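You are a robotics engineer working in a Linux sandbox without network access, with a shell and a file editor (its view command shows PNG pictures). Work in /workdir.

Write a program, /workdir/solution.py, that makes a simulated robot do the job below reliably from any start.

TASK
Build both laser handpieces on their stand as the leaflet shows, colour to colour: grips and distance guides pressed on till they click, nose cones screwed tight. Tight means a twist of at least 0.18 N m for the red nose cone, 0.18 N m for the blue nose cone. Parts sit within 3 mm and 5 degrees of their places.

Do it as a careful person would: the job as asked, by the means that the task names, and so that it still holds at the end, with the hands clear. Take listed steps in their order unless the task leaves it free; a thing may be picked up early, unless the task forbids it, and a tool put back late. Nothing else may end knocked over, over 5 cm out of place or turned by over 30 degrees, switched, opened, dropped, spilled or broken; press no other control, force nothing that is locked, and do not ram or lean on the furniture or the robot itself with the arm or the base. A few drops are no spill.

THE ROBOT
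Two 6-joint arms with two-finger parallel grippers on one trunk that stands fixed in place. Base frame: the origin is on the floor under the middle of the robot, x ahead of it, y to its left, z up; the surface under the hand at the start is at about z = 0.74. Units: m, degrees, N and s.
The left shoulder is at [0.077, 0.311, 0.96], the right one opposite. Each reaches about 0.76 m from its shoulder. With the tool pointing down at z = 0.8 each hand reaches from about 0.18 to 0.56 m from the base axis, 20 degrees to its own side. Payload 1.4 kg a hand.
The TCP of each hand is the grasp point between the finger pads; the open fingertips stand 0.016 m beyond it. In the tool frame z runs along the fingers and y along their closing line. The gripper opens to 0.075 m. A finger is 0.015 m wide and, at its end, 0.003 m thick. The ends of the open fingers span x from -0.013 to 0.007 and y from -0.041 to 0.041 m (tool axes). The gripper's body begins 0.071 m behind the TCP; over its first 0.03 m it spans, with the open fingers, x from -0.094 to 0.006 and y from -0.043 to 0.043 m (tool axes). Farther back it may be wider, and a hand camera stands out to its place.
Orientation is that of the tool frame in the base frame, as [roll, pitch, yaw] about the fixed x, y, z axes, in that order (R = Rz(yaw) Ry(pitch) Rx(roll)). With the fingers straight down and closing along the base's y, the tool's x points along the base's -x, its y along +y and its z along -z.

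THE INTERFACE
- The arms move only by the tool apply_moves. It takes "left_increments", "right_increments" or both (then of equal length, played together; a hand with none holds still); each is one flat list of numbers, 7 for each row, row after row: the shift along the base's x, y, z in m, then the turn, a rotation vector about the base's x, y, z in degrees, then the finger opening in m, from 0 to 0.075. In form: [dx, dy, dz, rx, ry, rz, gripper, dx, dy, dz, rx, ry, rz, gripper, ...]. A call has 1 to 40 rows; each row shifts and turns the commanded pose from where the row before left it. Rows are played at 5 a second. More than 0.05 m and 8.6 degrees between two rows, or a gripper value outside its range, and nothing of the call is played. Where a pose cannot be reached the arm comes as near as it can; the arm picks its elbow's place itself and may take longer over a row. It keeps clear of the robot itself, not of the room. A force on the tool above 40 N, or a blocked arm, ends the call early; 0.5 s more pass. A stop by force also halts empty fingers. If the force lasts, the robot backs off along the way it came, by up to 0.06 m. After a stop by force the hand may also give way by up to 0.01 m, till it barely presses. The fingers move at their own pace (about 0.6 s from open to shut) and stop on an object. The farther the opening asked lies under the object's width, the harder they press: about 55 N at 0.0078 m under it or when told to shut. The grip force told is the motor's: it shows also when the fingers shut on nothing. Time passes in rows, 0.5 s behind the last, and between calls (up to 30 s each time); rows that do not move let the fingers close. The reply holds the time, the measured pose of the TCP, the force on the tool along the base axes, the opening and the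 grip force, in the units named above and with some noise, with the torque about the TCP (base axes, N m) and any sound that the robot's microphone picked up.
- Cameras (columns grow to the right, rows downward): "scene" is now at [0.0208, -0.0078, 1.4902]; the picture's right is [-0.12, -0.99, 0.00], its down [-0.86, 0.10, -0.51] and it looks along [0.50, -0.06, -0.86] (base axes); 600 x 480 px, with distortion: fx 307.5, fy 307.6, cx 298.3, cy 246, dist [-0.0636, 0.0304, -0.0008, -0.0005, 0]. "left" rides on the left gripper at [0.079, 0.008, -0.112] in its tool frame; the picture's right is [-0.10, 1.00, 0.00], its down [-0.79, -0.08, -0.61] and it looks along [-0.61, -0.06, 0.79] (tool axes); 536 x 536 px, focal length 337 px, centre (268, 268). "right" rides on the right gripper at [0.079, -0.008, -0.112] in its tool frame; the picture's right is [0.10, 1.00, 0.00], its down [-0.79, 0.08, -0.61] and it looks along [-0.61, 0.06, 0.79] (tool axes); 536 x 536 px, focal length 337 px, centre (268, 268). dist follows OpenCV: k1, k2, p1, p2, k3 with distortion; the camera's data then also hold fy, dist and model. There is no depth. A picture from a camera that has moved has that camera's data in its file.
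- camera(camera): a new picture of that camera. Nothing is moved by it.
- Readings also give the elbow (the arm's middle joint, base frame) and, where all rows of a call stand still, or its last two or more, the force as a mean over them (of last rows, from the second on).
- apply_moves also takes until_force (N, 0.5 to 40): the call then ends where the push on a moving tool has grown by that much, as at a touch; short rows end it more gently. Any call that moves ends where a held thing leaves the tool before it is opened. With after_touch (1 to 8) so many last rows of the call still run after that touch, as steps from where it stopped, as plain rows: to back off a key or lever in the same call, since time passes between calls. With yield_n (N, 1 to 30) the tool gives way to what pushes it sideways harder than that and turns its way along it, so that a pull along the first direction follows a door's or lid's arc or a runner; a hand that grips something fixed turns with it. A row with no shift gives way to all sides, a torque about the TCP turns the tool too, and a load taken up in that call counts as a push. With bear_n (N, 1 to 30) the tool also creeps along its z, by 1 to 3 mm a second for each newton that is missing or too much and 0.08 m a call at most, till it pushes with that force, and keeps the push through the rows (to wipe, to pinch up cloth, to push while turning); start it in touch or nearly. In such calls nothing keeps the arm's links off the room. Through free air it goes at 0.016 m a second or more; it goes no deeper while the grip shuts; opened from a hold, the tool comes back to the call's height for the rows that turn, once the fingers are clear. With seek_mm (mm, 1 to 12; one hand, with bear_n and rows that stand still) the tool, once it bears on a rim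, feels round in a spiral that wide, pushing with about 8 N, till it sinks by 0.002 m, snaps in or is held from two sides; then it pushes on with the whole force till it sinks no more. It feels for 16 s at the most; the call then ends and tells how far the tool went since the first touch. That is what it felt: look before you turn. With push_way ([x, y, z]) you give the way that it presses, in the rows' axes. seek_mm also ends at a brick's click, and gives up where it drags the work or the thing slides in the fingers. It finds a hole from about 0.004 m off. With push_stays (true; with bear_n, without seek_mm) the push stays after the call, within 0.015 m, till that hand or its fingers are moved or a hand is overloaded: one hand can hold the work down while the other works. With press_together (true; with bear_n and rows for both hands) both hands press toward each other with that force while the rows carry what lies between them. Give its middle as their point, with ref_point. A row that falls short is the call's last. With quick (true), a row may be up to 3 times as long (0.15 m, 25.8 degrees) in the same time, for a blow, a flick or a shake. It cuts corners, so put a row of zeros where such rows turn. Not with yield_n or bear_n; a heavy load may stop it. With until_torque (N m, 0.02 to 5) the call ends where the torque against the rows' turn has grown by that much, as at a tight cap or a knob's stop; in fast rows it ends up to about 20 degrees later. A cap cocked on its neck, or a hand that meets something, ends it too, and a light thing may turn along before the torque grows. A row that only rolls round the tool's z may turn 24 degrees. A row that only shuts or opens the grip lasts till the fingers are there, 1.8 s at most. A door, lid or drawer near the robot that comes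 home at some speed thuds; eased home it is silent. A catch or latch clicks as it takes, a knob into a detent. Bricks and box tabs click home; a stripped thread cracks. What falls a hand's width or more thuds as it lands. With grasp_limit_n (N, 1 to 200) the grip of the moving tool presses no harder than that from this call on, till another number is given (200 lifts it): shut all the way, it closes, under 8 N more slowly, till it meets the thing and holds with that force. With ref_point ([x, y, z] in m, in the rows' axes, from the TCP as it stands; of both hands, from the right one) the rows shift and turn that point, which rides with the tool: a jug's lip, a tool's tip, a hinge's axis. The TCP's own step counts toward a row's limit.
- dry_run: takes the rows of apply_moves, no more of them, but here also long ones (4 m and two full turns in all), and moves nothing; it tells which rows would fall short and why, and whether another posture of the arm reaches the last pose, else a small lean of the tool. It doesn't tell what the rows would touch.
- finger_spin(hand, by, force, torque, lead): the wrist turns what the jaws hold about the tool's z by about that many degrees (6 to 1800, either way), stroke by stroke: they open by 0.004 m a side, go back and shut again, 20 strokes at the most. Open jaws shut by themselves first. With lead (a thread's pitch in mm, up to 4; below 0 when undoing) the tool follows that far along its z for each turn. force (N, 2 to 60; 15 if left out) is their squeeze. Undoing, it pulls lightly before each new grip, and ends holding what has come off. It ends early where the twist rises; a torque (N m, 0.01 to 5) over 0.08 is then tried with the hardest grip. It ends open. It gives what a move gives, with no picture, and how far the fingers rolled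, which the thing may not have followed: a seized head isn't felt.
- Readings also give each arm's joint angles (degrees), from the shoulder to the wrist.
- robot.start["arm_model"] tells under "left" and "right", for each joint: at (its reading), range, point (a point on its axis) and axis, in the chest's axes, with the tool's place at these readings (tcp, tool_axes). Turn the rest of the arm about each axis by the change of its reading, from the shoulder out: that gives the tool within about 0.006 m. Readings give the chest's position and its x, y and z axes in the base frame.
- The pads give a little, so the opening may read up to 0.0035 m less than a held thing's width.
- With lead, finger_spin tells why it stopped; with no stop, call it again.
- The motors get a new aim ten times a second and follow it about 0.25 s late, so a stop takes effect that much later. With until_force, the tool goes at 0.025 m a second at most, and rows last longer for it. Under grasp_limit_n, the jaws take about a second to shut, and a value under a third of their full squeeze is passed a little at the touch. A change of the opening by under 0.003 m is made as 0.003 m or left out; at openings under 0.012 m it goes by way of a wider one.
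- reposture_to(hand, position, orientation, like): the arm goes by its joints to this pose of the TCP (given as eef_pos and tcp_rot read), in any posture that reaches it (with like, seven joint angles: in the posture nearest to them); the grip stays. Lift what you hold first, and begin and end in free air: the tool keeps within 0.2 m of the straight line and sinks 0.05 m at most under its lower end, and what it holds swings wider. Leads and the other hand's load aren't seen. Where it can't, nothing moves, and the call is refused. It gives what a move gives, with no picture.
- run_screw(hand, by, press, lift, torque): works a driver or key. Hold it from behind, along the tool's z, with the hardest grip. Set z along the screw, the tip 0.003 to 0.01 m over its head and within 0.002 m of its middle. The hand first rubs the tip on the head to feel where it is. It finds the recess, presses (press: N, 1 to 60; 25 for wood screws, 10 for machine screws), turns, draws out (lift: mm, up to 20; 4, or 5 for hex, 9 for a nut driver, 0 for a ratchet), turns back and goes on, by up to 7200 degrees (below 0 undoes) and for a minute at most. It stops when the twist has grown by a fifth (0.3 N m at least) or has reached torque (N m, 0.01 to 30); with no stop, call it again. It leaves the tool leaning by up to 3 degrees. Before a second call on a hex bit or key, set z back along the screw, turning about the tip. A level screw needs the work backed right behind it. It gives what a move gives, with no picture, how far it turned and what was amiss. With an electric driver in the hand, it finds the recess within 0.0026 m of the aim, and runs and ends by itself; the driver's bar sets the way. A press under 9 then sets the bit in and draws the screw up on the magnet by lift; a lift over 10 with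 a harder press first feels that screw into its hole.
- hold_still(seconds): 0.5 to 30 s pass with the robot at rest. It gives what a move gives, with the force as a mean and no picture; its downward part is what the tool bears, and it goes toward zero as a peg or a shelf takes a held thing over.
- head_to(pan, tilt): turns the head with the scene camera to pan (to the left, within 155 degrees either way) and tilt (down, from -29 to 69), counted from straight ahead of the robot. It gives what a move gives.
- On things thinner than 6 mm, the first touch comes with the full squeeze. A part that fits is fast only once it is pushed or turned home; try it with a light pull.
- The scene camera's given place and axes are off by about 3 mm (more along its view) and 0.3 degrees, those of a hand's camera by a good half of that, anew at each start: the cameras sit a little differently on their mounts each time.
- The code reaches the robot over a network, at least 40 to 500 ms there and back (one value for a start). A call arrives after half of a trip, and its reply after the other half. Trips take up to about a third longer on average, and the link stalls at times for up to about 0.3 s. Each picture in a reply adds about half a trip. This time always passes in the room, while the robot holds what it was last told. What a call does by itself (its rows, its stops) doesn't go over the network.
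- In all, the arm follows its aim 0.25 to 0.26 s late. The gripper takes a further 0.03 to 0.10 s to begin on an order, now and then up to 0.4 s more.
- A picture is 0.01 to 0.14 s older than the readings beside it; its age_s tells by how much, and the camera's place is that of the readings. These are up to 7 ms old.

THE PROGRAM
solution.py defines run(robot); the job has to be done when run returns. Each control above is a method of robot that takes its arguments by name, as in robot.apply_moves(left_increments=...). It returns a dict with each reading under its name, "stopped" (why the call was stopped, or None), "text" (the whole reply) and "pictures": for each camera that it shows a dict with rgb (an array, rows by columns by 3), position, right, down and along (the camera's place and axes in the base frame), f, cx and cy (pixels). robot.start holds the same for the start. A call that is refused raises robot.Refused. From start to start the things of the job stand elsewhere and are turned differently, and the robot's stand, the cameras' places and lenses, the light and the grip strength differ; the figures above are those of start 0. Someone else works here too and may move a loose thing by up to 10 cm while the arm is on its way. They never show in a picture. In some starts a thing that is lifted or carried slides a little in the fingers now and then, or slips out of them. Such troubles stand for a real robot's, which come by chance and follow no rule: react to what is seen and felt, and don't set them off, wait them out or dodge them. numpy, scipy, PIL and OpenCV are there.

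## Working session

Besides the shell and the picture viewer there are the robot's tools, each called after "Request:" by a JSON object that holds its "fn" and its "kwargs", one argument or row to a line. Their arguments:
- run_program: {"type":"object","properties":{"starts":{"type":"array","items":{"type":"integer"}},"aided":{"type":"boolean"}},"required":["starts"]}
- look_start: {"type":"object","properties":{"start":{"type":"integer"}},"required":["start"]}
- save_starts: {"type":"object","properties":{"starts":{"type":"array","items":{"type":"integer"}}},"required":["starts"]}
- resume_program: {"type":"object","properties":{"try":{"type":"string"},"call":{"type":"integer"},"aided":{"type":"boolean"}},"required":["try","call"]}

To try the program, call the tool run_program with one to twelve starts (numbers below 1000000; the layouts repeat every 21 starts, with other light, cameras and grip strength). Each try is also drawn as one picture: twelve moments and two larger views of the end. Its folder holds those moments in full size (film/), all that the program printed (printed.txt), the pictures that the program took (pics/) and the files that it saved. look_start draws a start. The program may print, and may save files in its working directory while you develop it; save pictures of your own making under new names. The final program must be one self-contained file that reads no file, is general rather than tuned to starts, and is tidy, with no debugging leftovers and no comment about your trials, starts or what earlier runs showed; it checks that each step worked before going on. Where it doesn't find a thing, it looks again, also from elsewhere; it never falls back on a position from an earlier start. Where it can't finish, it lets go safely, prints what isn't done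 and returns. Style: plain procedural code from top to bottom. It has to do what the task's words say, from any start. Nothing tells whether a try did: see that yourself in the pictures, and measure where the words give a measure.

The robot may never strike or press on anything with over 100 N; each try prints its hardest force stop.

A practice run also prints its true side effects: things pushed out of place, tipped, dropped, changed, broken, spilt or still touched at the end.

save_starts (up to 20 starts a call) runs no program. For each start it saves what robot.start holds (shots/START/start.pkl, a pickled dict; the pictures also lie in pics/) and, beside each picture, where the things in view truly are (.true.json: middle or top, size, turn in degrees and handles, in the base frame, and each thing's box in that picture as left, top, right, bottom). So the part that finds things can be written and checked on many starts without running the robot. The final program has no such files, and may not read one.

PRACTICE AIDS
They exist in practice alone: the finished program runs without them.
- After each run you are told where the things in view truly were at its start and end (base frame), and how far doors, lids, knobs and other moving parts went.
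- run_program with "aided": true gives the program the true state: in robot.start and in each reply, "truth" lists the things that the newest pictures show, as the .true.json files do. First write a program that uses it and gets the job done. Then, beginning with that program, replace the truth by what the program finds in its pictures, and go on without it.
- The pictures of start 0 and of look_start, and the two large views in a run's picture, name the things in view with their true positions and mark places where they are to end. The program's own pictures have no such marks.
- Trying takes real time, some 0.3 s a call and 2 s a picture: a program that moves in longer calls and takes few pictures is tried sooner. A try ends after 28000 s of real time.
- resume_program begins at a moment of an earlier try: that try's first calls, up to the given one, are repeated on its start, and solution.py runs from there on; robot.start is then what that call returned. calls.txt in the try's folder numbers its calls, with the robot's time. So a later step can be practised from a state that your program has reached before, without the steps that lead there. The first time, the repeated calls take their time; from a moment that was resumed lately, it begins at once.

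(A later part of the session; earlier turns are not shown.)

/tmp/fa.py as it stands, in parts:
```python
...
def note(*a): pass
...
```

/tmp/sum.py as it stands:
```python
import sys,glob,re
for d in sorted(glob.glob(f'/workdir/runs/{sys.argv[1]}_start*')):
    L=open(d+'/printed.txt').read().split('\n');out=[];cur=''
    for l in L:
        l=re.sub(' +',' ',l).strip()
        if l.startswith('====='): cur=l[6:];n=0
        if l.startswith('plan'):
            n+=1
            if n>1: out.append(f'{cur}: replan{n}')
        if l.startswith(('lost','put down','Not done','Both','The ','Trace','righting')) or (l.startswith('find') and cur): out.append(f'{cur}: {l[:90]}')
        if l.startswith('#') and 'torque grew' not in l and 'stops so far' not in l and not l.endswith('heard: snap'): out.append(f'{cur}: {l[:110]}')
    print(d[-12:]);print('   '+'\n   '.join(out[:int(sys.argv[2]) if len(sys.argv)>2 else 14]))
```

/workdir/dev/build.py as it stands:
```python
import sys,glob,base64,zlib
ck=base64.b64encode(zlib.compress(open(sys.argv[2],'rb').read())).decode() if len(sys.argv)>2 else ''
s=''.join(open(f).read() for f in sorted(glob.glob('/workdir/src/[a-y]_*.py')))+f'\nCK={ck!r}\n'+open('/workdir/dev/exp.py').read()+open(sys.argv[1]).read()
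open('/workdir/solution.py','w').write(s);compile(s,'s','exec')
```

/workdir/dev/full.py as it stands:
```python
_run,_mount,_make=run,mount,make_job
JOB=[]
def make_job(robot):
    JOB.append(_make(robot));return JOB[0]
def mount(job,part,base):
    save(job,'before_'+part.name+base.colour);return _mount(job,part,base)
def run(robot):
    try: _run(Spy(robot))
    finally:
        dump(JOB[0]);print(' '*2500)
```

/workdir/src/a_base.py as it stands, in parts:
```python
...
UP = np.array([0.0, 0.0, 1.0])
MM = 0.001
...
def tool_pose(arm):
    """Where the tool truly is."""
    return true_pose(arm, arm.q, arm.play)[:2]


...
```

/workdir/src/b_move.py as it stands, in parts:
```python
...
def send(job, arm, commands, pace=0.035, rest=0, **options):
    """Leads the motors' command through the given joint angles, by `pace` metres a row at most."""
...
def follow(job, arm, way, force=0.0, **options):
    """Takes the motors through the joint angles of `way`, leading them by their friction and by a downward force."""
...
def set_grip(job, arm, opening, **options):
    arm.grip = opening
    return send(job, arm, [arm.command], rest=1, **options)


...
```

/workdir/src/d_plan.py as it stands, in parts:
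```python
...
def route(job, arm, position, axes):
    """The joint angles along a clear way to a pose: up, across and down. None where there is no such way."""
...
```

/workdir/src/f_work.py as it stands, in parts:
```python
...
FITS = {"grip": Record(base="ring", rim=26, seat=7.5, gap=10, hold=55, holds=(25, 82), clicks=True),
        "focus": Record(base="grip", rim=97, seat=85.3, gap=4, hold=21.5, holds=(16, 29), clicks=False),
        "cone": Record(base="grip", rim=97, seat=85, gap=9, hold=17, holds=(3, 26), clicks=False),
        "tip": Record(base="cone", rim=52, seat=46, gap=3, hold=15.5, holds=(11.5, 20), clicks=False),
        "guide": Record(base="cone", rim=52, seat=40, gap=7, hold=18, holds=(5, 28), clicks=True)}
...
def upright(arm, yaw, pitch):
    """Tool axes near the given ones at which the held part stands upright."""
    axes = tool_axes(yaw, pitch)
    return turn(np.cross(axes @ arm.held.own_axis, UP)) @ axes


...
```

Request:
{"fn": "run_program", "kwargs": {
  "starts": [116,117,118,119,120,121,122,123,124,125,126,127],
  "aided": true
}}

```text
start 116: the program ran to its end; ended at 925 s after 528 calls; force stops 0; side effects: none; picture: runs/031_start116/film.png
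truly, at the start (base frame, m): handpiece stand middle [0.455, 0.1, 0.762], turned 162.0 degrees; red focus lens middle [0.479, -0.112, 0.757], turned -83.0 degrees; tip lens middle [0.526, -0.127, 0.752], turned -83.0 degrees; blue focus lens middle [0.49, -0.201, 0.757], turned -83.0 degrees; tip lens middle [0.532, -0.176, 0.752], turned -83.0 degrees; red handpiece grip middle [0.568, 0.338, 0.792], turned -88.0 degrees; red nose cone middle [0.484, 0.424, 0.77], turned -88.0 degrees; red distance guide middle [0.581, -0.204, 0.771], turned -83.0 degrees; blue handpiece grip middle [0.564, 0.428, 0.792], turned -88.0 degrees; blue nose cone middle [0.488, 0.334, 0.77], turned -88.0 degrees; blue distance guide middle [0.567, -0.088, 0.771], turned -83.0 degrees; grip tray middle [0.526, 0.381, 0.747], turned -88.0 degrees; optics tray middle [0.529, -0.151, 0.747], turned -83.0 degrees
truly, at the end (base frame, m): handpiece stand middle [0.455, 0.1, 0.762], turned 162.0 degrees; red handpiece grip middle [0.508, 0.076, 0.816], turned -121.0 degrees; red nose cone middle [0.508, 0.076, 0.878], turned -156.0 degrees; red distance guide middle [0.508, 0.076, 0.919], turned -56.0 degrees; blue handpiece grip middle [0.398, 0.113, 0.816], turned -133.0 degrees; blue nose cone middle [0.398, 0.113, 0.878], turned -135.0 degrees; blue distance guide middle [0.398, 0.113, 0.919], turned -56.0 degrees; grip tray middle [0.526, 0.381, 0.747], turned -88.0 degrees; optics tray middle [0.529, -0.151, 0.747], turned -83.0 degrees

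start 117: the program ran to its end; ended at 883 s after 516 calls; force stops 0; side effects: none; picture: runs/031_start117/film.png
truly, at the start (base frame, m): handpiece stand middle [0.487, -0.082, 0.762], turned 107.0 degrees; red focus lens middle [0.43, -0.295, 0.757], turned -90.0 degrees; tip lens middle [0.475, -0.315, 0.752], turned -90.0 degrees; blue focus lens middle [0.43, -0.385, 0.757], turned -90.0 degrees; tip lens middle [0.475, -0.365, 0.752], turned -90.0 degrees; red handpiece grip middle [0.515, 0.115, 0.792], turned -90.0 degrees; red nose cone middle [0.435, 0.205, 0.77], turned -90.0 degrees; red distance guide middle [0.52, -0.398, 0.771], turned -90.0 degrees; blue handpiece grip middle [0.515, 0.205, 0.792], turned -90.0 degrees; blue nose cone middle [0.435, 0.115, 0.77], turned -90.0 degrees; blue distance guide middle [0.52, -0.282, 0.771], turned -90.0 degrees; grip tray middle [0.475, 0.16, 0.747], turned -90.0 degrees; optics tray middle [0.475, -0.34, 0.747], turned -90.0 degrees
truly, at the end (base frame, m): handpiece stand middle [0.487, -0.082, 0.762], turned 107.0 degrees; red handpiece grip middle [0.499, -0.14, 0.816], turned -119.0 degrees; red nose cone middle [0.499, -0.14, 0.878], turned -149.0 degrees; red distance guide middle [0.499, -0.14, 0.919], turned -54.0 degrees; blue handpiece grip middle [0.464, -0.029, 0.816], turned -120.0 degrees; blue nose cone middle [0.464, -0.029, 0.878], turned -121.0 degrees; blue distance guide middle [0.464, -0.029, 0.919], turned -53.0 degrees; optics tray middle [0.475, -0.34, 0.747], turned -90.0 degrees; grip tray middle [0.475, 0.16, 0.747], turned -90.0 degrees

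start 118: the program ran to its end; ended at 872 s after 516 calls; force stops 0; side effects: none; picture: runs/031_start118/film.png
truly, at the start (base frame, m): handpiece stand middle [0.494, -0.004, 0.762], turned -127.0 degrees; red focus lens middle [0.48, -0.195, 0.757], turned -90.0 degrees; tip lens middle [0.525, -0.215, 0.752], turned -90.0 degrees; blue focus lens middle [0.48, -0.285, 0.757], turned -90.0 degrees; tip lens middle [0.525, -0.265, 0.752], turned -90.0 degrees; red handpiece grip middle [0.58, 0.238, 0.792], turned -80.0 degrees; red nose cone middle [0.485, 0.312, 0.77], turned -80.0 degrees; red distance guide middle [0.57, -0.298, 0.771], turned -90.0 degrees; blue handpiece grip middle [0.563, 0.326, 0.792], turned -80.0 degrees; blue nose cone middle [0.501, 0.223, 0.77], turned -80.0 degrees; blue distance guide middle [0.57, -0.182, 0.771], turned -90.0 degrees; grip tray middle [0.532, 0.275, 0.747], turned -80.0 degrees; optics tray middle [0.525, -0.24, 0.747], turned -90.0 degrees
truly, at the end (base frame, m): handpiece stand middle [0.494, -0.004, 0.762], turned -127.0 degrees; tip lens middle [0.463, -0.054, 0.906], turned -68.0 degrees; tip lens middle [0.533, 0.038, 0.906], turned -56.0 degrees; red handpiece grip middle [0.533, 0.039, 0.816], turned -124.0 degrees; red nose cone middle [0.533, 0.039, 0.878], turned -142.0 degrees; red distance guide middle [0.533, 0.039, 0.919], turned -51.0 degrees; blue handpiece grip middle [0.463, -0.054, 0.816], turned -129.0 degrees; blue nose cone middle [0.463, -0.054, 0.878], turned -129.0 degrees; blue distance guide middle [0.463, -0.054, 0.919], turned -67.0 degrees; grip tray middle [0.532, 0.275, 0.747], turned -80.0 degrees; optics tray middle [0.525, -0.24, 0.747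], turned -90.0 degrees

start 119: the program ran to its end; ended at 944 s after 477 calls; force stops 0; side effects: none; picture: runs/031_start119/film.png
truly, at the start (base frame, m): handpiece stand middle [0.46, 0.05, 0.762], turned -57.0 degrees; red focus lens middle [0.43, -0.145, 0.757], turned -90.0 degrees; tip lens middle [0.475, -0.165, 0.752], turned -90.0 degrees; blue focus lens middle [0.43, -0.235, 0.757], turned -90.0 degrees; tip lens middle [0.475, -0.215, 0.752], turned -90.0 degrees; red handpiece grip middle [0.526, 0.31, 0.792], turned -77.0 degrees; red nose cone middle [0.428, 0.378, 0.77], turned -77.0 degrees; red distance guide middle [0.52, -0.248, 0.771], turned -90.0 degrees; blue handpiece grip middle [0.506, 0.397, 0.792], turned -77.0 degrees; blue nose cone middle [0.449, 0.291, 0.77], turned -77.0 degrees; blue distance guide middle [0.52, -0.132, 0.771], turned -90.0 degrees; grip tray middle [0.477, 0.344, 0.747], turned -77.0 degrees; optics tray middle [0.475, -0.19, 0.747], turned -90.0 degrees; handpiece leaflet middle [0.743, 0.045, 0.873], turned -94.0 degrees
truly, at the end (base frame, m): handpiece stand middle [0.46, 0.05, 0.762], turned -57.0 degrees; red handpiece grip middle [0.434, 0.102, 0.816], turned -115.0 degrees; red nose cone middle [0.434, 0.102, 0.878], turned -146.0 degrees; red distance guide middle [0.434, 0.102, 0.919], turned -52.0 degrees; blue handpiece grip middle [0.496, 0.005, 0.816], turned -126.0 degrees; blue nose cone middle [0.496, 0.005, 0.878], turned -129.0 degrees; blue distance guide middle [0.496, 0.005, 0.919], turned -76.0 degrees; grip tray middle [0.477, 0.344, 0.747], turned -77.0 degrees; optics tray middle [0.475, -0.19, 0.747], turned -90.0 degrees

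start 120: the program ran to its end; ended at 860 s after 519 calls; force stops 0; side effects: none; picture: runs/031_start120/film.png
truly, at the start (base frame, m): handpiece stand middle [0.542, -0.085, 0.762], turned 111.0 degrees; red focus lens middle [0.482, -0.316, 0.757], turned -85.0 degrees; tip lens middle [0.528, -0.332, 0.752], turned -85.0 degrees; blue focus lens middle [0.49, -0.405, 0.757], turned -85.0 degrees; tip lens middle [0.533, -0.381, 0.752], turned -85.0 degrees; red handpiece grip middle [0.561, 0.133, 0.792], turned -90.0 degrees; red nose cone middle [0.481, 0.223, 0.77], turned -90.0 degrees; red distance guide middle [0.58, -0.41, 0.771], turned -85.0 degrees; blue handpiece grip middle [0.561, 0.223, 0.792], turned -90.0 degrees; blue nose cone middle [0.481, 0.133, 0.77], turned -90.0 degrees; blue distance guide middle [0.57, -0.295, 0.771], turned -85.0 degrees; grip tray middle [0.521, 0.178, 0.747], turned -90.0 degrees; optics tray middle [0.53, -0.356, 0.747], turned -85.0 degrees
truly, at the end (base frame, m): handpiece stand middle [0.542, -0.085, 0.762], turned 111.0 degrees; tip lens middle [0.557, -0.142, 0.906], turned -62.0 degrees; tip lens middle [0.516, -0.034, 0.906], turned -3.0 degrees; red handpiece grip middle [0.557, -0.142, 0.816], turned -121.0 degrees; red nose cone middle [0.557, -0.142, 0.878], turned -147.0 degrees; red distance guide middle [0.557, -0.142, 0.919], turned -51.0 degrees; blue handpiece grip middle [0.516, -0.033, 0.816], turned -125.0 degrees; blue nose cone middle [0.516, -0.033, 0.878], turned -134.0 degrees; blue distance guide middle [0.516, -0.033, 0.919], turned -51.0 degrees; optics tray middle [0.53, -0.356, 0.747], turned -85.0 degrees; grip tray middle [0.521, 0.178,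 0.747], turned -90.0 degrees

start 121: the program ran to its end; ended at 824 s after 518 calls; force stops 0; side effects: none; picture: runs/031_start121/film.png
truly, at the start (base frame, m): handpiece stand middle [0.514, -0.142, 0.762], turned -12.0 degrees; red focus lens middle [0.48, -0.349, 0.757], turned -89.0 degrees; tip lens middle [0.525, -0.368, 0.752], turned -89.0 degrees; blue focus lens middle [0.482, -0.439, 0.757], turned -89.0 degrees; tip lens middle [0.526, -0.418, 0.752], turned -89.0 degrees; red handpiece grip middle [0.567, 0.065, 0.792], turned -91.0 degrees; red nose cone middle [0.489, 0.157, 0.77], turned -91.0 degrees; red distance guide middle [0.572, -0.45, 0.771], turned -89.0 degrees; blue handpiece grip middle [0.569, 0.155, 0.792], turned -91.0 degrees; blue nose cone middle [0.487, 0.067, 0.77], turned -91.0 degrees; blue distance guide middle [0.569, -0.334, 0.771], turned -89.0 degrees; optics tray middle [0.526, -0.393, 0.747], turned -89.0 degrees; grip tray middle [0.528, 0.111, 0.747], turned -91.0 degrees
truly, at the end (base frame, m): handpiece stand middle [0.514, -0.142, 0.762], turned -12.0 degrees; tip lens middle [0.572, -0.148, 0.906], turned -63.0 degrees; tip lens middle [0.458, -0.124, 0.906], turned -50.0 degrees; red handpiece grip middle [0.458, -0.124, 0.816], turned -112.0 degrees; red nose cone middle [0.458, -0.124, 0.878], turned -140.0 degrees; red distance guide middle [0.458, -0.124, 0.919], turned -45.0 degrees; blue handpiece grip middle [0.572, -0.148, 0.816], turned -121.0 degrees; blue nose cone middle [0.572, -0.148, 0.878], turned -136.0 degrees; blue distance guide middle [0.572, -0.148, 0.919], turned -65.0 degrees; optics tray middle [0.526, -0.393, 0.747], turned -89.0 degrees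; grip tray middle [0.528, 0.111, 0.747], turned -91.0 degrees

start 122: the program ran to its end; ended at 882 s after 523 calls; force stops 0; side effects: none; picture: runs/031_start122/film.png
truly, at the start (base frame, m): handpiece stand middle [0.522, -0.001, 0.762], turned 5.0 degrees; red focus lens middle [0.48, -0.245, 0.757], turned -90.0 degrees; tip lens middle [0.525, -0.265, 0.752], turned -90.0 degrees; blue focus lens middle [0.48, -0.335, 0.757], turned -90.0 degrees; tip lens middle [0.525, -0.315, 0.752], turned -90.0 degrees; red handpiece grip middle [0.565, 0.165, 0.792], turned -90.0 degrees; red nose cone middle [0.485, 0.255, 0.77], turned -90.0 degrees; red distance guide middle [0.57, -0.348, 0.771], turned -90.0 degrees; blue handpiece grip middle [0.565, 0.255, 0.792], turned -90.0 degrees; blue nose cone middle [0.485, 0.165, 0.77], turned -90.0 degrees; blue distance guide middle [0.57, -0.232, 0.771], turned -90.0 degrees; optics tray middle [0.525, -0.29, 0.747], turned -90.0 degrees; grip tray middle [0.525, 0.21, 0.747], turned -90.0 degrees
truly, at the end (base frame, m): handpiece stand middle [0.522, -0.001, 0.762], turned 6.0 degrees; red handpiece grip middle [0.464, -0.001, 0.816], turned -114.0 degrees; red nose cone middle [0.464, -0.001, 0.878], turned -141.0 degrees; red distance guide middle [0.464, -0.001, 0.919], turned -48.0 degrees; blue handpiece grip middle [0.579, 0.011, 0.816], turned -117.0 degrees; blue nose cone middle [0.579, 0.011, 0.878], turned -137.0 degrees; blue distance guide middle [0.579, 0.011, 0.919], turned -66.0 degrees; optics tray middle [0.525, -0.29, 0.747], turned -90.0 degrees; grip tray middle [0.525, 0.21, 0.747], turned -90.0 degrees

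start 123: the program ran to its end; ended at 883 s after 536 calls; force stops 0; side effects: none; picture: runs/031_start123/film.png
truly, at the start (base frame, m): handpiece stand middle [0.502, 0.021, 0.762], turned -155.0 degrees; red focus lens middle [0.48, -0.195, 0.757], turned -90.0 degrees; tip lens middle [0.525, -0.215, 0.752], turned -90.0 degrees; blue focus lens middle [0.48, -0.285, 0.757], turned -90.0 degrees; tip lens middle [0.525, -0.265, 0.752], turned -90.0 degrees; red handpiece grip middle [0.569, 0.211, 0.792], turned -87.0 degrees; red nose cone middle [0.484, 0.297, 0.77], turned -87.0 degrees; red distance guide middle [0.57, -0.298, 0.771], turned -90.0 degrees; blue handpiece grip middle [0.564, 0.301, 0.792], turned -87.0 degrees; blue nose cone middle [0.489, 0.207, 0.77], turned -87.0 degrees; blue distance guide middle [0.57, -0.182, 0.771], turned -90.0 degrees; grip tray middle [0.527, 0.254, 0.747], turned -87.0 degrees; optics tray middle [0.525, -0.24, 0.747], turned -90.0 degrees
truly, at the end (base frame, m): handpiece stand middle [0.502, 0.021, 0.762], turned -155.0 degrees; tip lens middle [0.452, -0.009, 0.906], turned -65.0 degrees; red handpiece grip middle [0.556, 0.041, 0.816], turned -111.0 degrees; red nose cone middle [0.556, 0.041, 0.878], turned -141.0 degrees; red distance guide middle [0.556, 0.041, 0.919], turned -56.0 degrees; blue handpiece grip middle [0.452, -0.009, 0.816], turned -127.0 degrees; blue nose cone middle [0.452, -0.009, 0.878], turned -135.0 degrees; blue distance guide middle [0.452, -0.009, 0.919], turned -67.0 degrees; grip tray middle [0.527, 0.254, 0.747], turned -87.0 degrees; optics tray middle [0.525, -0.24, 0.747], turned -90.0 degrees

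start 124: the program ran to its end; ended at 1021 s after 533 calls; force stops 0; side effects: none; picture: runs/031_start124/film.png
truly, at the start (base frame, m): handpiece stand middle [0.524, 0.04, 0.762], turned 11.0 degrees; red focus lens middle [0.48, -0.195, 0.757], turned -90.0 degrees; tip lens middle [0.525, -0.215, 0.752], turned -90.0 degrees; blue focus lens middle [0.48, -0.285, 0.757], turned -90.0 degrees; tip lens middle [0.525, -0.265, 0.752], turned -90.0 degrees; red handpiece grip middle [0.558, 0.229, 0.792], turned -95.0 degrees; red nose cone middle [0.486, 0.326, 0.77], turned -95.0 degrees; red distance guide middle [0.57, -0.298, 0.771], turned -90.0 degrees; blue handpiece grip middle [0.566, 0.319, 0.792], turned -95.0 degrees; blue nose cone middle [0.478, 0.236, 0.77], turned -95.0 degrees; blue distance guide middle [0.57, -0.182, 0.771], turned -90.0 degrees; optics tray middle [0.525, -0.24, 0.747], turned -90.0 degrees; grip tray middle [0.522, 0.278, 0.747], turned -95.0 degrees
truly, at the end (base frame, m): handpiece stand middle [0.524, 0.04, 0.762], turned 11.0 degrees; red handpiece grip middle [0.466, 0.035, 0.816], turned -128.0 degrees; red nose cone middle [0.466, 0.035, 0.878], turned -153.0 degrees; red distance guide middle [0.466, 0.035, 0.919], turned -51.0 degrees; blue handpiece grip middle [0.579, 0.057, 0.816], turned -126.0 degrees; blue nose cone middle [0.579, 0.057, 0.878], turned -137.0 degrees; blue distance guide middle [0.579, 0.057, 0.919], turned -69.0 degrees; grip tray middle [0.522, 0.278, 0.747], turned -95.0 degrees; optics tray middle [0.525, -0.24, 0.747], turned -90.0 degrees

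start 125: the program ran to its end; ended at 943 s after 514 calls; force stops 0; side effects: none; picture: runs/031_start125/film.png
truly, at the start (base frame, m): handpiece stand middle [0.51, 0.056, 0.762], turned 29.0 degrees; red focus lens middle [0.48, -0.145, 0.757], turned -90.0 degrees; tip lens middle [0.525, -0.165, 0.752], turned -90.0 degrees; blue focus lens middle [0.48, -0.235, 0.757], turned -90.0 degrees; tip lens middle [0.525, -0.215, 0.752], turned -90.0 degrees; red handpiece grip middle [0.572, 0.292, 0.792], turned -79.0 degrees; red nose cone middle [0.476, 0.365, 0.77], turned -79.0 degrees; red distance guide middle [0.57, -0.248, 0.771], turned -90.0 degrees; blue handpiece grip middle [0.554, 0.38, 0.792], turned -79.0 degrees; blue nose cone middle [0.493, 0.277, 0.77], turned -79.0 degrees; blue distance guide middle [0.57, -0.132, 0.771], turned -90.0 degrees; grip tray middle [0.524, 0.329, 0.747], turned -79.0 degrees; optics tray middle [0.525, -0.19, 0.747], turned -90.0 degrees
truly, at the end (base frame, m): handpiece stand middle [0.51, 0.056, 0.762], turned 29.0 degrees; tip lens middle [0.558, 0.09, 0.906], turned -56.0 degrees; red handpiece grip middle [0.456, 0.033, 0.816], turned -115.0 degrees; red nose cone middle [0.456, 0.033, 0.878], turned -141.0 degrees; red distance guide middle [0.456, 0.033, 0.919], turned -57.0 degrees; blue handpiece grip middle [0.558, 0.089, 0.816], turned -113.0 degrees; blue nose cone middle [0.558, 0.089, 0.878], turned -125.0 degrees; blue distance guide middle [0.558, 0.089, 0.919], turned -73.0 degrees; grip tray middle [0.524, 0.328, 0.747], turned -79.0 degrees; optics tray middle [0.525, -0.19, 0.747], turned -90.0 degrees

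start 126: the program ran to its end; ended at 1131 s after 540 calls; force stops 0; side effects: none; picture: runs/031_start126/film.png
truly, at the start (base frame, m): handpiece stand middle [0.516, 0.048, 0.762], turned 168.0 degrees; red focus lens middle [0.48, -0.195, 0.757], turned -90.0 degrees; tip lens middle [0.525, -0.215, 0.752], turned -90.0 degrees; blue focus lens middle [0.48, -0.285, 0.757], turned -90.0 degrees; tip lens middle [0.525, -0.265, 0.752], turned -90.0 degrees; red handpiece grip middle [0.565, 0.215, 0.792], turned -90.0 degrees; red nose cone middle [0.485, 0.305, 0.77], turned -90.0 degrees; red distance guide middle [0.57, -0.298, 0.771], turned -90.0 degrees; blue handpiece grip middle [0.565, 0.305, 0.792], turned -90.0 degrees; blue nose cone middle [0.485, 0.215, 0.77], turned -90.0 degrees; blue distance guide middle [0.57, -0.182, 0.771], turned -90.0 degrees; grip tray middle [0.525, 0.26, 0.747], turned -90.0 degrees; optics tray middle [0.525, -0.24, 0.747], turned -90.0 degrees
truly, at the end (base frame, m): handpiece stand middle [0.516, 0.048, 0.762], turned 168.0 degrees; red handpiece grip middle [0.571, 0.03, 0.816], turned -111.0 degrees; red nose cone middle [0.571, 0.03, 0.878], turned -142.0 degrees; red distance guide middle [0.571, 0.03, 0.919], turned -59.0 degrees; blue handpiece grip middle [0.458, 0.054, 0.816], turned -125.0 degrees; blue nose cone middle [0.458, 0.054, 0.878], turned -131.0 degrees; blue distance guide middle [0.458, 0.054, 0.919], turned -63.0 degrees; grip tray middle [0.525, 0.26, 0.747], turned -90.0 degrees; optics tray middle [0.525, -0.24, 0.747], turned -90.0 degrees

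start 127: the program ran to its end; ended at 966 s after 524 calls; force stops 0; side effects: none; picture: runs/031_start127/film.png
truly, at the start (base frame, m): handpiece stand middle [0.533, 0.013, 0.762], turned -61.0 degrees; red focus lens middle [0.48, -0.195, 0.757], turned -90.0 degrees; tip lens middle [0.525, -0.215, 0.752], turned -90.0 degrees; blue focus lens middle [0.48, -0.285, 0.757], turned -90.0 degrees; tip lens middle [0.525, -0.265, 0.752], turned -90.0 degrees; red handpiece grip middle [0.565, 0.221, 0.792], turned -92.0 degrees; red nose cone middle [0.487, 0.313, 0.77], turned -92.0 degrees; red distance guide middle [0.57, -0.298, 0.771], turned -90.0 degrees; blue handpiece grip middle [0.567, 0.311, 0.792], turned -92.0 degrees; blue nose cone middle [0.485, 0.223, 0.77], turned -92.0 degrees; blue distance guide middle [0.57, -0.182, 0.771], turned -90.0 degrees; grip tray middle [0.526, 0.267, 0.747], turned -92.0 degrees; optics tray middle [0.525, -0.24, 0.747], turned -90.0 degrees
truly, at the end (base frame, m): handpiece stand middle [0.533, 0.013, 0.762], turned -61.0 degrees; red handpiece grip middle [0.51, 0.066, 0.816], turned -119.0 degrees; red nose cone middle [0.51, 0.066, 0.878], turned -152.0 degrees; red distance guide middle [0.51, 0.066, 0.919], turned -46.0 degrees; blue handpiece grip middle [0.567, -0.035, 0.816], turned -132.0 degrees; blue nose cone middle [0.567, -0.035, 0.878], turned -140.0 degrees; blue distance guide middle [0.567, -0.035, 0.919], turned -74.0 degrees; grip tray middle [0.526, 0.267, 0.747], turned -92.0 degrees; optics tray middle [0.525, -0.24, 0.747], turned -90.0 degrees
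```

```bash
cd /workdir && python3 /tmp/sum.py 031; cat /tmp/scr.py; python3 /tmp/scr.py 031
```

```text
031_start116
   cone red: find cone red [542.81 405.44 743.44] [0. 0. 1.] 0.82 375.12
   cone red: replan2
   guide blue: Both handpieces are built.
031_start117
   guide red: Both handpieces are built.
031_start118
   guide blue: Both handpieces are built.
031_start119
   guide blue: Both handpieces are built.
031_start120
   guide red: Both handpieces are built.
031_start121
   cone blue: #230 right hand out of reach, approached as far as the arm can: row 1 (row 1: the arm can't take that pose fro
   cone blue: #241 right hand out of reach, approached as far as the arm can: row 1 (row 1: the arm can't take that pose fro
   guide red: Both handpieces are built.
031_start122
   guide red: Both handpieces are built.
031_start123
   cone red: #215 left hand out of reach, approached as far as the arm can: row 1 (row 1: the arm can't take that pose from
   cone blue: #323 left hand out of reach, approached as far as the arm can: row 1 (row 1: the arm can't take that pose from
   cone blue: #329 left hand out of reach, approached as far as the arm can: row 1 (row 1: the arm can't take that pose from
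   guide blue: Both handpieces are built.
031_start124
   guide red: Both handpieces are built.
031_start125
   guide red: Both handpieces are built.
031_start126
   guide blue: Both handpieces are built.
031_start127
   tip gold: find tip gold [ 573.11 -247.88 745.51] [0. 0. 1.] 0.85 226.88
   tip gold: replan2
   guide blue: Both handpieces are built.
import glob,re,sys
for d in sorted(glob.glob(f'/workdir/runs/{sys.argv[1]}_start*')):
    out=[];seq=[]
    def flush():
        if seq:
            r0=seq[0][0]-seq[0][1];o=[(-(a-b-r0)+180)%360-180 for a,b,_,_ in seq]
            out.append(f"n{len(seq)-1} "+' '.join(f"{x:.0f}({s[2]:.0f}/{s[3]})" for x,s in list(zip(o,seq))[-4:])+f' grip{seq[-1][1]-seq[0][1]:.0f}')
    for l in open(d+'/printed.txt'):
        y=re.findall(r'\], (-?[\d.]+), \d+, \[',l)
        if l.startswith('strokes') and len(y)==2: flush();seq=[(float(y[0]),float(y[1]),0,'')]
        if l.startswith('stroke ') and len(y)==2: seq.append((float(y[0]),float(y[1]),float(l.split()[2]),l.split()[4]))
    flush();print(d[-3:],' | '.join(out))
116 n10 -156(133/0.02) -24(132/0.02) 16(41/-0.10) 20(5/-0.20) grip-2 | n10 -158(132/0.05) -27(131/0.03) 13(42/-0.08) 16(5/-0.07) grip-3
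117 n11 -20(133/0.02) 14(34/-0.17) 17(19/-0.10) 21(3/-0.23) grip-7 | n10 -156(132/0.05) -26(132/0.09) 13(40/-0.09) 20(6/-0.18) grip-1
118 n14 23(8/-0.12) 23(10/-0.09) 25(11/-0.14) 25(3/-0.23) grip-8 | n10 -154(132/0.06) -21(132/0.05) 17(38/-0.07) 18(2/-0.09) grip-2
119 n10 -159(131/0.05) -28(131/0.04) 16(45/-0.08) 17(5/-0.22) grip-2 | n12 15(46/-0.09) 19(8/-0.06) 20(13/-0.05) 20(3/-0.11) grip-10
120 n11 -22(132/0.02) 16(39/-0.11) 19(12/-0.01) 21(4/-0.09) grip-5 | n13 20(8/-0.14) 21(11/-0.01) 23(15/0.00) 24(2/-0.14) grip-9
121 n10 -157(130/0.06) -26(130/0.04) 15(45/-0.11) 16(5/-0.14) grip-3 | n10 -153(132/0.07) -21(132/0.03) 14(37/-0.13) 16(2/-0.09) grip-1
122 n13 -118(97/0.07) -22(96/0.08) 13(36/-0.06) 18(7/-0.22) grip-3 | n10 -159(131/0.07) -27(132/0.04) 18(45/-0.07) 19(3/-0.16) grip-3
123 n11 -134(118/0.14) -16(118/0.09) 15(38/-0.07) 20(6/-0.10) grip-6 | n10 -167(130/0.07) -39(130/0.03) 17(59/-0.13) 18(3/-0.16) grip-4
124 n12 -112(107/0.08) -4(108/0.07) 17(22/-0.10) 24(8/-0.12) grip-2 | n10 -156(132/0.07) -24(132/0.07) 16(41/-0.13) 17(4/-0.07) grip-4
125 n10 -160(131/0.09) -28(132/0.09) 20(49/-0.14) 24(4/-0.17) grip-2 | n10 -156(132/0.07) -24(132/0.02) 14(43/-0.10) 18(5/-0.15) grip-4
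126 n14 -84(90/0.05) 4(90/0.16) 16(13/-0.02) 19(5/-0.14) grip-4 | n10 -150(132/0.06) -18(133/0.03) 14(35/-0.08) 18(7/-0.15) grip-4
127 n11 -114(122/0.02) 7(122/0.05) 21(16/-0.08) 21(3/-0.11) grip-4 | n11 -21(132/0.04) 15(37/-0.13) 18(16/-0.06) 21(3/-0.15) grip-9
```

View /workdir/runs/031_start126/film.png

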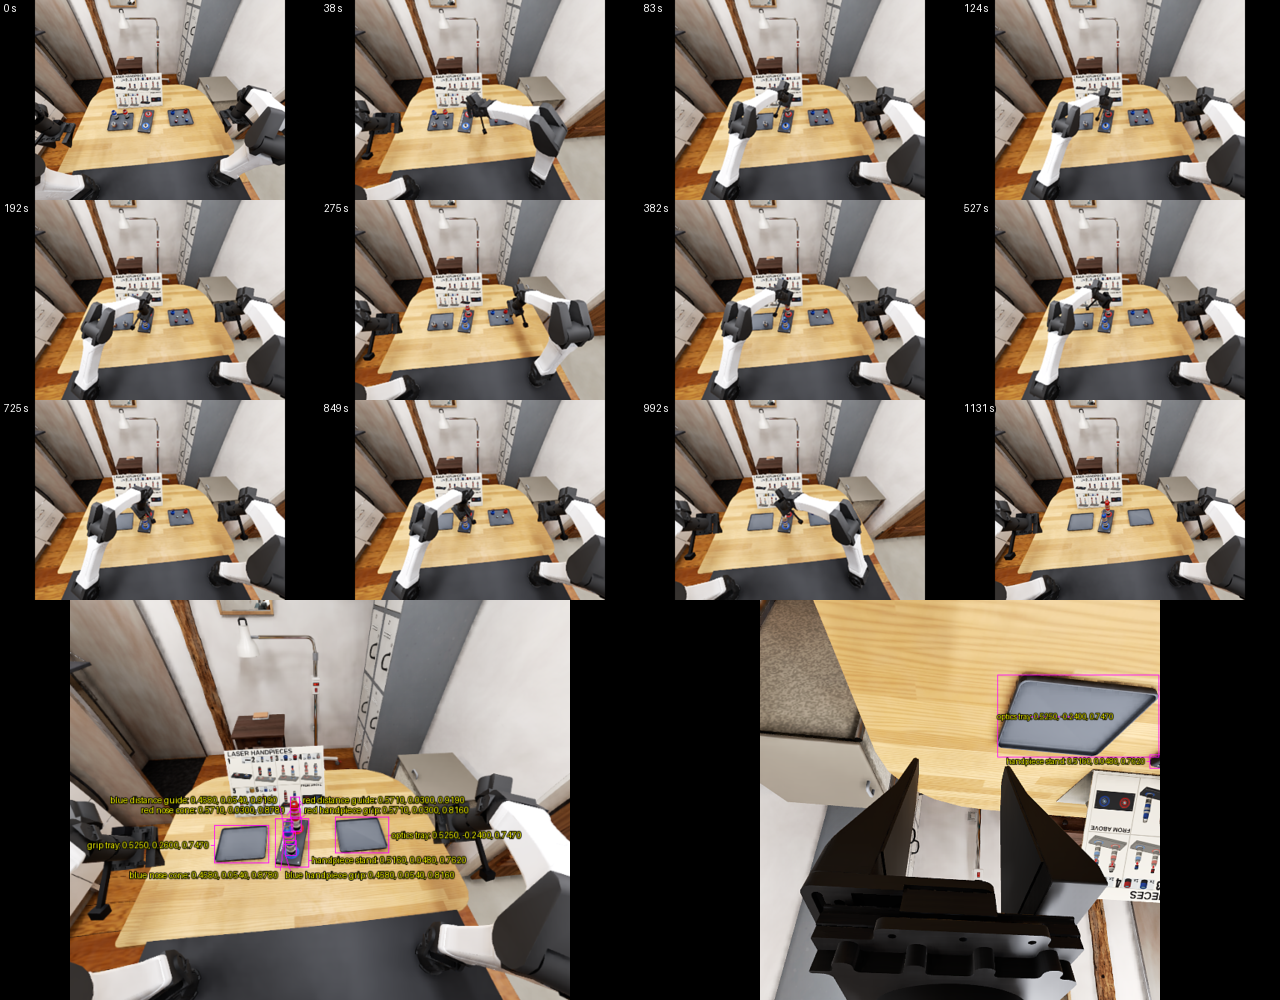

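```bash
cd /workdir && cp -r src /tmp/src_v31 && cat dev/full.py > dev/drop.py && cat >> dev/drop.py <<'E'
_insert=insert
DONE=set()
def insert(job,arm,base,yaw,pitch):
    part=arm.held;rng=np.random.default_rng(int(abs(part.last[0])*1e6))
    if id(part) not in DONE:
        DONE.add(id(part))
        if rng.random()<0.55:
            axes=upright(arm,yaw,pitch);way=route(job,arm,base.foot+(FITS[part.name].rim+28)*MM*UP-axes@part.own,axes)
            follow(job,arm,way[:max(1,int(len(way)*rng.random()*0.8))])
            note('DROP',tool_pose(arm)[0]*1000);set_grip(job,arm,arm.width+0.008);send(job,arm,[arm.command],rest=5);return False
    return _insert(job,arm,base,yaw,pitch)
_find=find
def find(job,views,part,fallen=False):
    ok=_find(job,views,part,fallen)
    if fallen: note('   true',ok,[(t['centre'],t['yaw'],t['tilt']) for n,t in job.robot.T.items() if part.kind.title in n and (part.colour in n or part.name=='tip')])
    return ok
E
python3 dev/build.py dev/drop.py; sed -i "s/('lost','put down',/('DROP','true','put down',/" /tmp/sum.py
```

```text
(no output)
```

Request:
{"fn": "run_program", "kwargs": {
  "starts": [128,129,130,131,132,133],
  "aided": true
}}

```text
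start 128: the program ran to its end; ended at 387 s after 220 calls; force stops 0; side effects: none; picture: runs/032_start128/film.png
truly, at the start (base frame, m): handpiece stand middle [0.512, 0.029, 0.762], turned 14.0 degrees; red focus lens middle [0.48, -0.195, 0.757], turned -90.0 degrees; tip lens middle [0.525, -0.215, 0.752], turned -90.0 degrees; blue focus lens middle [0.48, -0.285, 0.757], turned -90.0 degrees; tip lens middle [0.525, -0.265, 0.752], turned -90.0 degrees; red handpiece grip middle [0.569, 0.195, 0.792], turned -90.0 degrees; red nose cone middle [0.488, 0.284, 0.77], turned -90.0 degrees; red distance guide middle [0.57, -0.298, 0.771], turned -90.0 degrees; blue handpiece grip middle [0.568, 0.285, 0.792], turned -90.0 degrees; blue nose cone middle [0.489, 0.194, 0.77], turned -90.0 degrees; blue distance guide middle [0.57, -0.182, 0.771], turned -90.0 degrees; grip tray middle [0.529, 0.24, 0.747], turned -90.0 degrees; optics tray middle [0.525, -0.24, 0.747], turned -90.0 degrees
truly, at the end (base frame, m): handpiece stand middle [0.512, 0.029, 0.762], turned 14.0 degrees; red focus lens middle [0.305, -0.138, 0.751], turned -51.0 degrees; tip lens middle [0.525, -0.215, 0.752], turned -90.0 degrees; blue focus lens middle [0.567, 0.05, 0.865], turned -59.0 degrees; tip lens middle [0.525, -0.265, 0.752], turned -90.0 degrees; red handpiece grip middle [0.454, 0.02, 0.816], turned -110.0 degrees; red nose cone middle [0.488, 0.284, 0.77], turned -90.0 degrees; red distance guide middle [0.57, -0.298, 0.771], turned -90.0 degrees; blue handpiece grip middle [0.567, 0.049, 0.816], turned -115.0 degrees; blue nose cone middle [0.489, 0.194, 0.77], turned -90.0 degrees; blue distance guide middle [0.57, -0.182, 0.771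], turned -90.0 degrees; optics tray middle [0.525, -0.24, 0.747], turned -90.0 degrees; grip tray middle [0.529, 0.24, 0.747], turned -90.0 degrees

start 129: the program ran to its end; ended at 513 s after 289 calls; force stops 0; side effects: none; picture: runs/032_start129/film.png
truly, at the start (base frame, m): handpiece stand middle [0.446, 0.066, 0.762], turned -76.0 degrees; red focus lens middle [0.48, -0.145, 0.757], turned -90.0 degrees; tip lens middle [0.525, -0.165, 0.752], turned -90.0 degrees; blue focus lens middle [0.48, -0.235, 0.757], turned -90.0 degrees; tip lens middle [0.525, -0.215, 0.752], turned -90.0 degrees; red handpiece grip middle [0.565, 0.286, 0.792], turned -88.0 degrees; red nose cone middle [0.483, 0.374, 0.77], turned -88.0 degrees; red distance guide middle [0.57, -0.248, 0.771], turned -90.0 degrees; blue handpiece grip middle [0.563, 0.376, 0.792], turned -88.0 degrees; blue nose cone middle [0.485, 0.284, 0.77], turned -88.0 degrees; blue distance guide middle [0.57, -0.132, 0.771], turned -90.0 degrees; grip tray middle [0.524, 0.33, 0.747], turned -88.0 degrees; optics tray middle [0.525, -0.19, 0.747], turned -90.0 degrees
truly, at the end (base frame, m): handpiece stand middle [0.446, 0.066, 0.762], turned -76.0 degrees; red focus lens middle [0.437, 0.123, 0.865], turned -64.0 degrees; tip lens middle [0.524, -0.165, 0.752], turned -90.0 degrees; blue focus lens middle [0.466, 0.011, 0.865], turned -63.0 degrees; tip lens middle [0.524, -0.215, 0.752], turned -90.0 degrees; red handpiece grip middle [0.437, 0.123, 0.816], turned -112.0 degrees; red nose cone middle [0.483, 0.374, 0.77], turned -88.0 degrees; red distance guide middle [0.569, -0.248, 0.771], turned -90.0 degrees; blue handpiece grip middle [0.466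, 0.011, 0.816], turned -134.0 degrees; blue nose cone middle [0.329, 0.529, 0.766], turned -99.0 degrees; blue distance guide middle [0.569, -0.132, 0.771], turned -90.0 degrees; grip tray middle [0.524, 0.329, 0.747], turned -88.0 degrees; optics tray middle [0.524, -0.19, 0.747], turned -90.0 degrees

start 130: the program ran to its end; ended at 467 s after 229 calls; force stops 0; side effects: none; picture: runs/032_start130/film.png
truly, at the start (base frame, m): handpiece stand middle [0.494, 0.016, 0.762], turned -142.0 degrees; red focus lens middle [0.48, -0.195, 0.757], turned -90.0 degrees; tip lens middle [0.525, -0.215, 0.752], turned -90.0 degrees; blue focus lens middle [0.48, -0.285, 0.757], turned -90.0 degrees; tip lens middle [0.525, -0.265, 0.752], turned -90.0 degrees; red handpiece grip middle [0.564, 0.211, 0.792], turned -93.0 degrees; red nose cone middle [0.489, 0.305, 0.77], turned -93.0 degrees; red distance guide middle [0.57, -0.298, 0.771], turned -90.0 degrees; blue handpiece grip middle [0.569, 0.301, 0.792], turned -93.0 degrees; blue nose cone middle [0.484, 0.215, 0.77], turned -93.0 degrees; blue distance guide middle [0.57, -0.182, 0.771], turned -90.0 degrees; optics tray middle [0.525, -0.24, 0.747], turned -90.0 degrees; grip tray middle [0.527, 0.258, 0.747], turned -93.0 degrees
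truly, at the end (base frame, m): handpiece stand middle [0.494, 0.016, 0.762], turned -142.0 degrees; red focus lens middle [0.544, 0.047, 0.865], turned -68.0 degrees; tip lens middle [0.525, -0.215, 0.752], turned -90.0 degrees; blue focus lens middle [0.309, -0.17, 0.751], turned -67.0 degrees; tip lens middle [0.525, -0.265, 0.752], turned -90.0 degrees; red handpiece grip middle [0.544, 0.047, 0.816], turned -112.0 degrees; red nose cone middle [0.489, 0.305, 0.77], turned -93.0 degrees; red distance guide middle [0.57, -0.298, 0.771], turned -90.0 degrees; blue handpiece grip middle [0.452, -0.024, 0.816], turned -160.0 degrees; blue nose cone middle [0.484, 0.215, 0.77], turned -93.0 degrees; blue distance guide middle [0.57, -0.182, 0.771], turned -90.0 degrees; grip tray middle [0.527, 0.258, 0.747], turned -93.0 degrees; optics tray middle [0.525, -0.24, 0.747], turned -90.0 degrees

start 131: the program ran to its end; ended at 341 s after 162 calls; force stops 0; side effects: none; picture: runs/032_start131/film.png
truly, at the start (base frame, m): handpiece stand middle [0.439, 0.146, 0.762], turned 30.0 degrees; red focus lens middle [0.48, -0.095, 0.757], turned -90.0 degrees; tip lens middle [0.525, -0.115, 0.752], turned -90.0 degrees; blue focus lens middle [0.48, -0.185, 0.757], turned -90.0 degrees; tip lens middle [0.525, -0.165, 0.752], turned -90.0 degrees; red handpiece grip middle [0.581, 0.345, 0.792], turned -85.0 degrees; red nose cone middle [0.494, 0.429, 0.77], turned -85.0 degrees; red distance guide middle [0.57, -0.198, 0.771], turned -90.0 degrees; blue handpiece grip middle [0.574, 0.435, 0.792], turned -85.0 degrees; blue nose cone middle [0.502, 0.339, 0.77], turned -85.0 degrees; blue distance guide middle [0.57, -0.082,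 0.771], turned -90.0 degrees; grip tray middle [0.538, 0.387, 0.747], turned -85.0 degrees; optics tray middle [0.525, -0.14, 0.747], turned -90.0 degrees
truly, at the end (base frame, m): handpiece stand middle [0.439, 0.146, 0.762], turned 30.0 degrees; red focus lens middle [0.48, -0.095, 0.757], turned -90.0 degrees; tip lens middle [0.525, -0.115, 0.752], turned -90.0 degrees; blue focus lens middle [0.48, -0.185, 0.757], turned -90.0 degrees; tip lens middle [0.525, -0.165, 0.752], turned -90.0 degrees; red handpiece grip middle [0.508, 0.384, 0.761], turned -119.0 degrees; red nose cone middle [0.497, 0.433, 0.77], turned -85.0 degrees; red distance guide middle [0.57, -0.198, 0.771], turned -90.0 degrees; blue handpiece grip middle [0.486, 0.18, 0.816], turned -118.0 degrees; blue nose cone middle [0.496, 0.337, 0.77], turned -81.0 degrees; blue distance guide middle [0.57, -0.082, 0.771], turned -90.0 degrees; grip tray middle [0.538, 0.387, 0.747], turned -85.0 degrees; optics tray middle [0.525, -0.14, 0.747], turned -90.0 degrees

start 132: the program ran to its end; ended at 268 s after 153 calls; force stops 0; side effects: none; picture: runs/032_start132/film.png
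truly, at the start (base frame, m): handpiece stand middle [0.493, -0.038, 0.762], turned -91.0 degrees; red focus lens middle [0.43, -0.245, 0.757], turned -90.0 degrees; tip lens middle [0.475, -0.265, 0.752], turned -90.0 degrees; blue focus lens middle [0.43, -0.335, 0.757], turned -90.0 degrees; tip lens middle [0.475, -0.315, 0.752], turned -90.0 degrees; red handpiece grip middle [0.518, 0.181, 0.792], turned -89.0 degrees; red nose cone middle [0.437, 0.27, 0.77], turned -89.0 degrees; red distance guide middle [0.52, -0.348, 0.771], turned -90.0 degrees; blue handpiece grip middle [0.517, 0.271, 0.792], turned -89.0 degrees; blue nose cone middle [0.438, 0.18, 0.77], turned -89.0 degrees; blue distance guide middle [0.52, -0.232, 0.771], turned -90.0 degrees; grip tray middle [0.478, 0.225, 0.747], turned -89.0 degrees; optics tray middle [0.475, -0.29, 0.747], turned -90.0 degrees
truly, at the end (base frame, m): handpiece stand middle [0.493, -0.038, 0.762], turned -91.0 degrees; red focus lens middle [0.43, -0.245, 0.757], turned -90.0 degrees; tip lens middle [0.475, -0.265, 0.752], turned -90.0 degrees; blue focus lens middle [0.43, -0.335, 0.757], turned -90.0 degrees; tip lens middle [0.475, -0.315, 0.752], turned -90.0 degrees; red handpiece grip middle [0.274, 0.044, 0.758], turned -138.0 degrees; red nose cone middle [0.377, 0.176, 0.77], turned -138.0 degrees; red distance guide middle [0.52, -0.348, 0.771], turned -90.0 degrees; blue handpiece grip middle [0.497, -0.097, 0.816], turned -128.0 degrees; blue nose cone middle [0.31, 0.116, 0.77], turned -138.0 degrees; blue distance guide middle [0.52, -0.232, 0.771], turned -90.0 degrees; optics tray middle [0.475, -0.29, 0.747], turned -90.0 degrees; grip tray middle [0.371, 0.117, 0.747], turned -138.0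 degrees

start 133: the program ran to its end; ended at 1053 s after 542 calls; force stops 0; side effects: none; picture: runs/032_start133/film.png
truly, at the start (base frame, m): handpiece stand middle [0.503, -0.007, 0.762], turned -152.0 degrees; red focus lens middle [0.48, -0.195, 0.757], turned -90.0 degrees; tip lens middle [0.525, -0.215, 0.752], turned -90.0 degrees; blue focus lens middle [0.48, -0.285, 0.757], turned -90.0 degrees; tip lens middle [0.525, -0.265, 0.752], turned -90.0 degrees; red handpiece grip middle [0.567, 0.202, 0.792], turned -88.0 degrees; red nose cone middle [0.484, 0.289, 0.77], turned -88.0 degrees; red distance guide middle [0.57, -0.298, 0.771], turned -90.0 degrees; blue handpiece grip middle [0.564, 0.292, 0.792], turned -88.0 degrees; blue nose cone middle [0.487, 0.199, 0.77], turned -88.0 degrees; blue distance guide middle [0.57, -0.182, 0.771], turned -90.0 degrees; optics tray middle [0.525, -0.24, 0.747], turned -90.0 degrees; grip tray middle [0.526, 0.245, 0.747], turned -88.0 degrees
truly, at the end (base frame, m): handpiece stand middle [0.503, -0.006, 0.762], turned -152.0 degrees; tip lens middle [0.524, -0.216, 0.752], turned -90.0 degrees; blue focus lens middle [0.454, -0.038, 0.865], turned -54.0 degrees; tip lens middle [0.524, -0.266, 0.752], turned -90.0 degrees; red handpiece grip middle [0.557, 0.015, 0.816], turned -112.0 degrees; red nose cone middle [0.557, 0.015, 0.878], turned -141.0 degrees; red distance guide middle [0.57, -0.299, 0.771], turned -90.0 degrees; blue handpiece grip middle [0.454, -0.039, 0.816], turned -128.0 degrees; blue nose cone middle [0.241, -0.081, 0.759], turned -72.0 degrees; blue distance guide middle [0.569, -0.183, 0.771], turned -90.0 degrees; grip tray middle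 [0.526, 0.245, 0.747], turned -88.0 degrees; optics tray middle [0.524, -0.241, 0.747], turned -90.0 degrees
```

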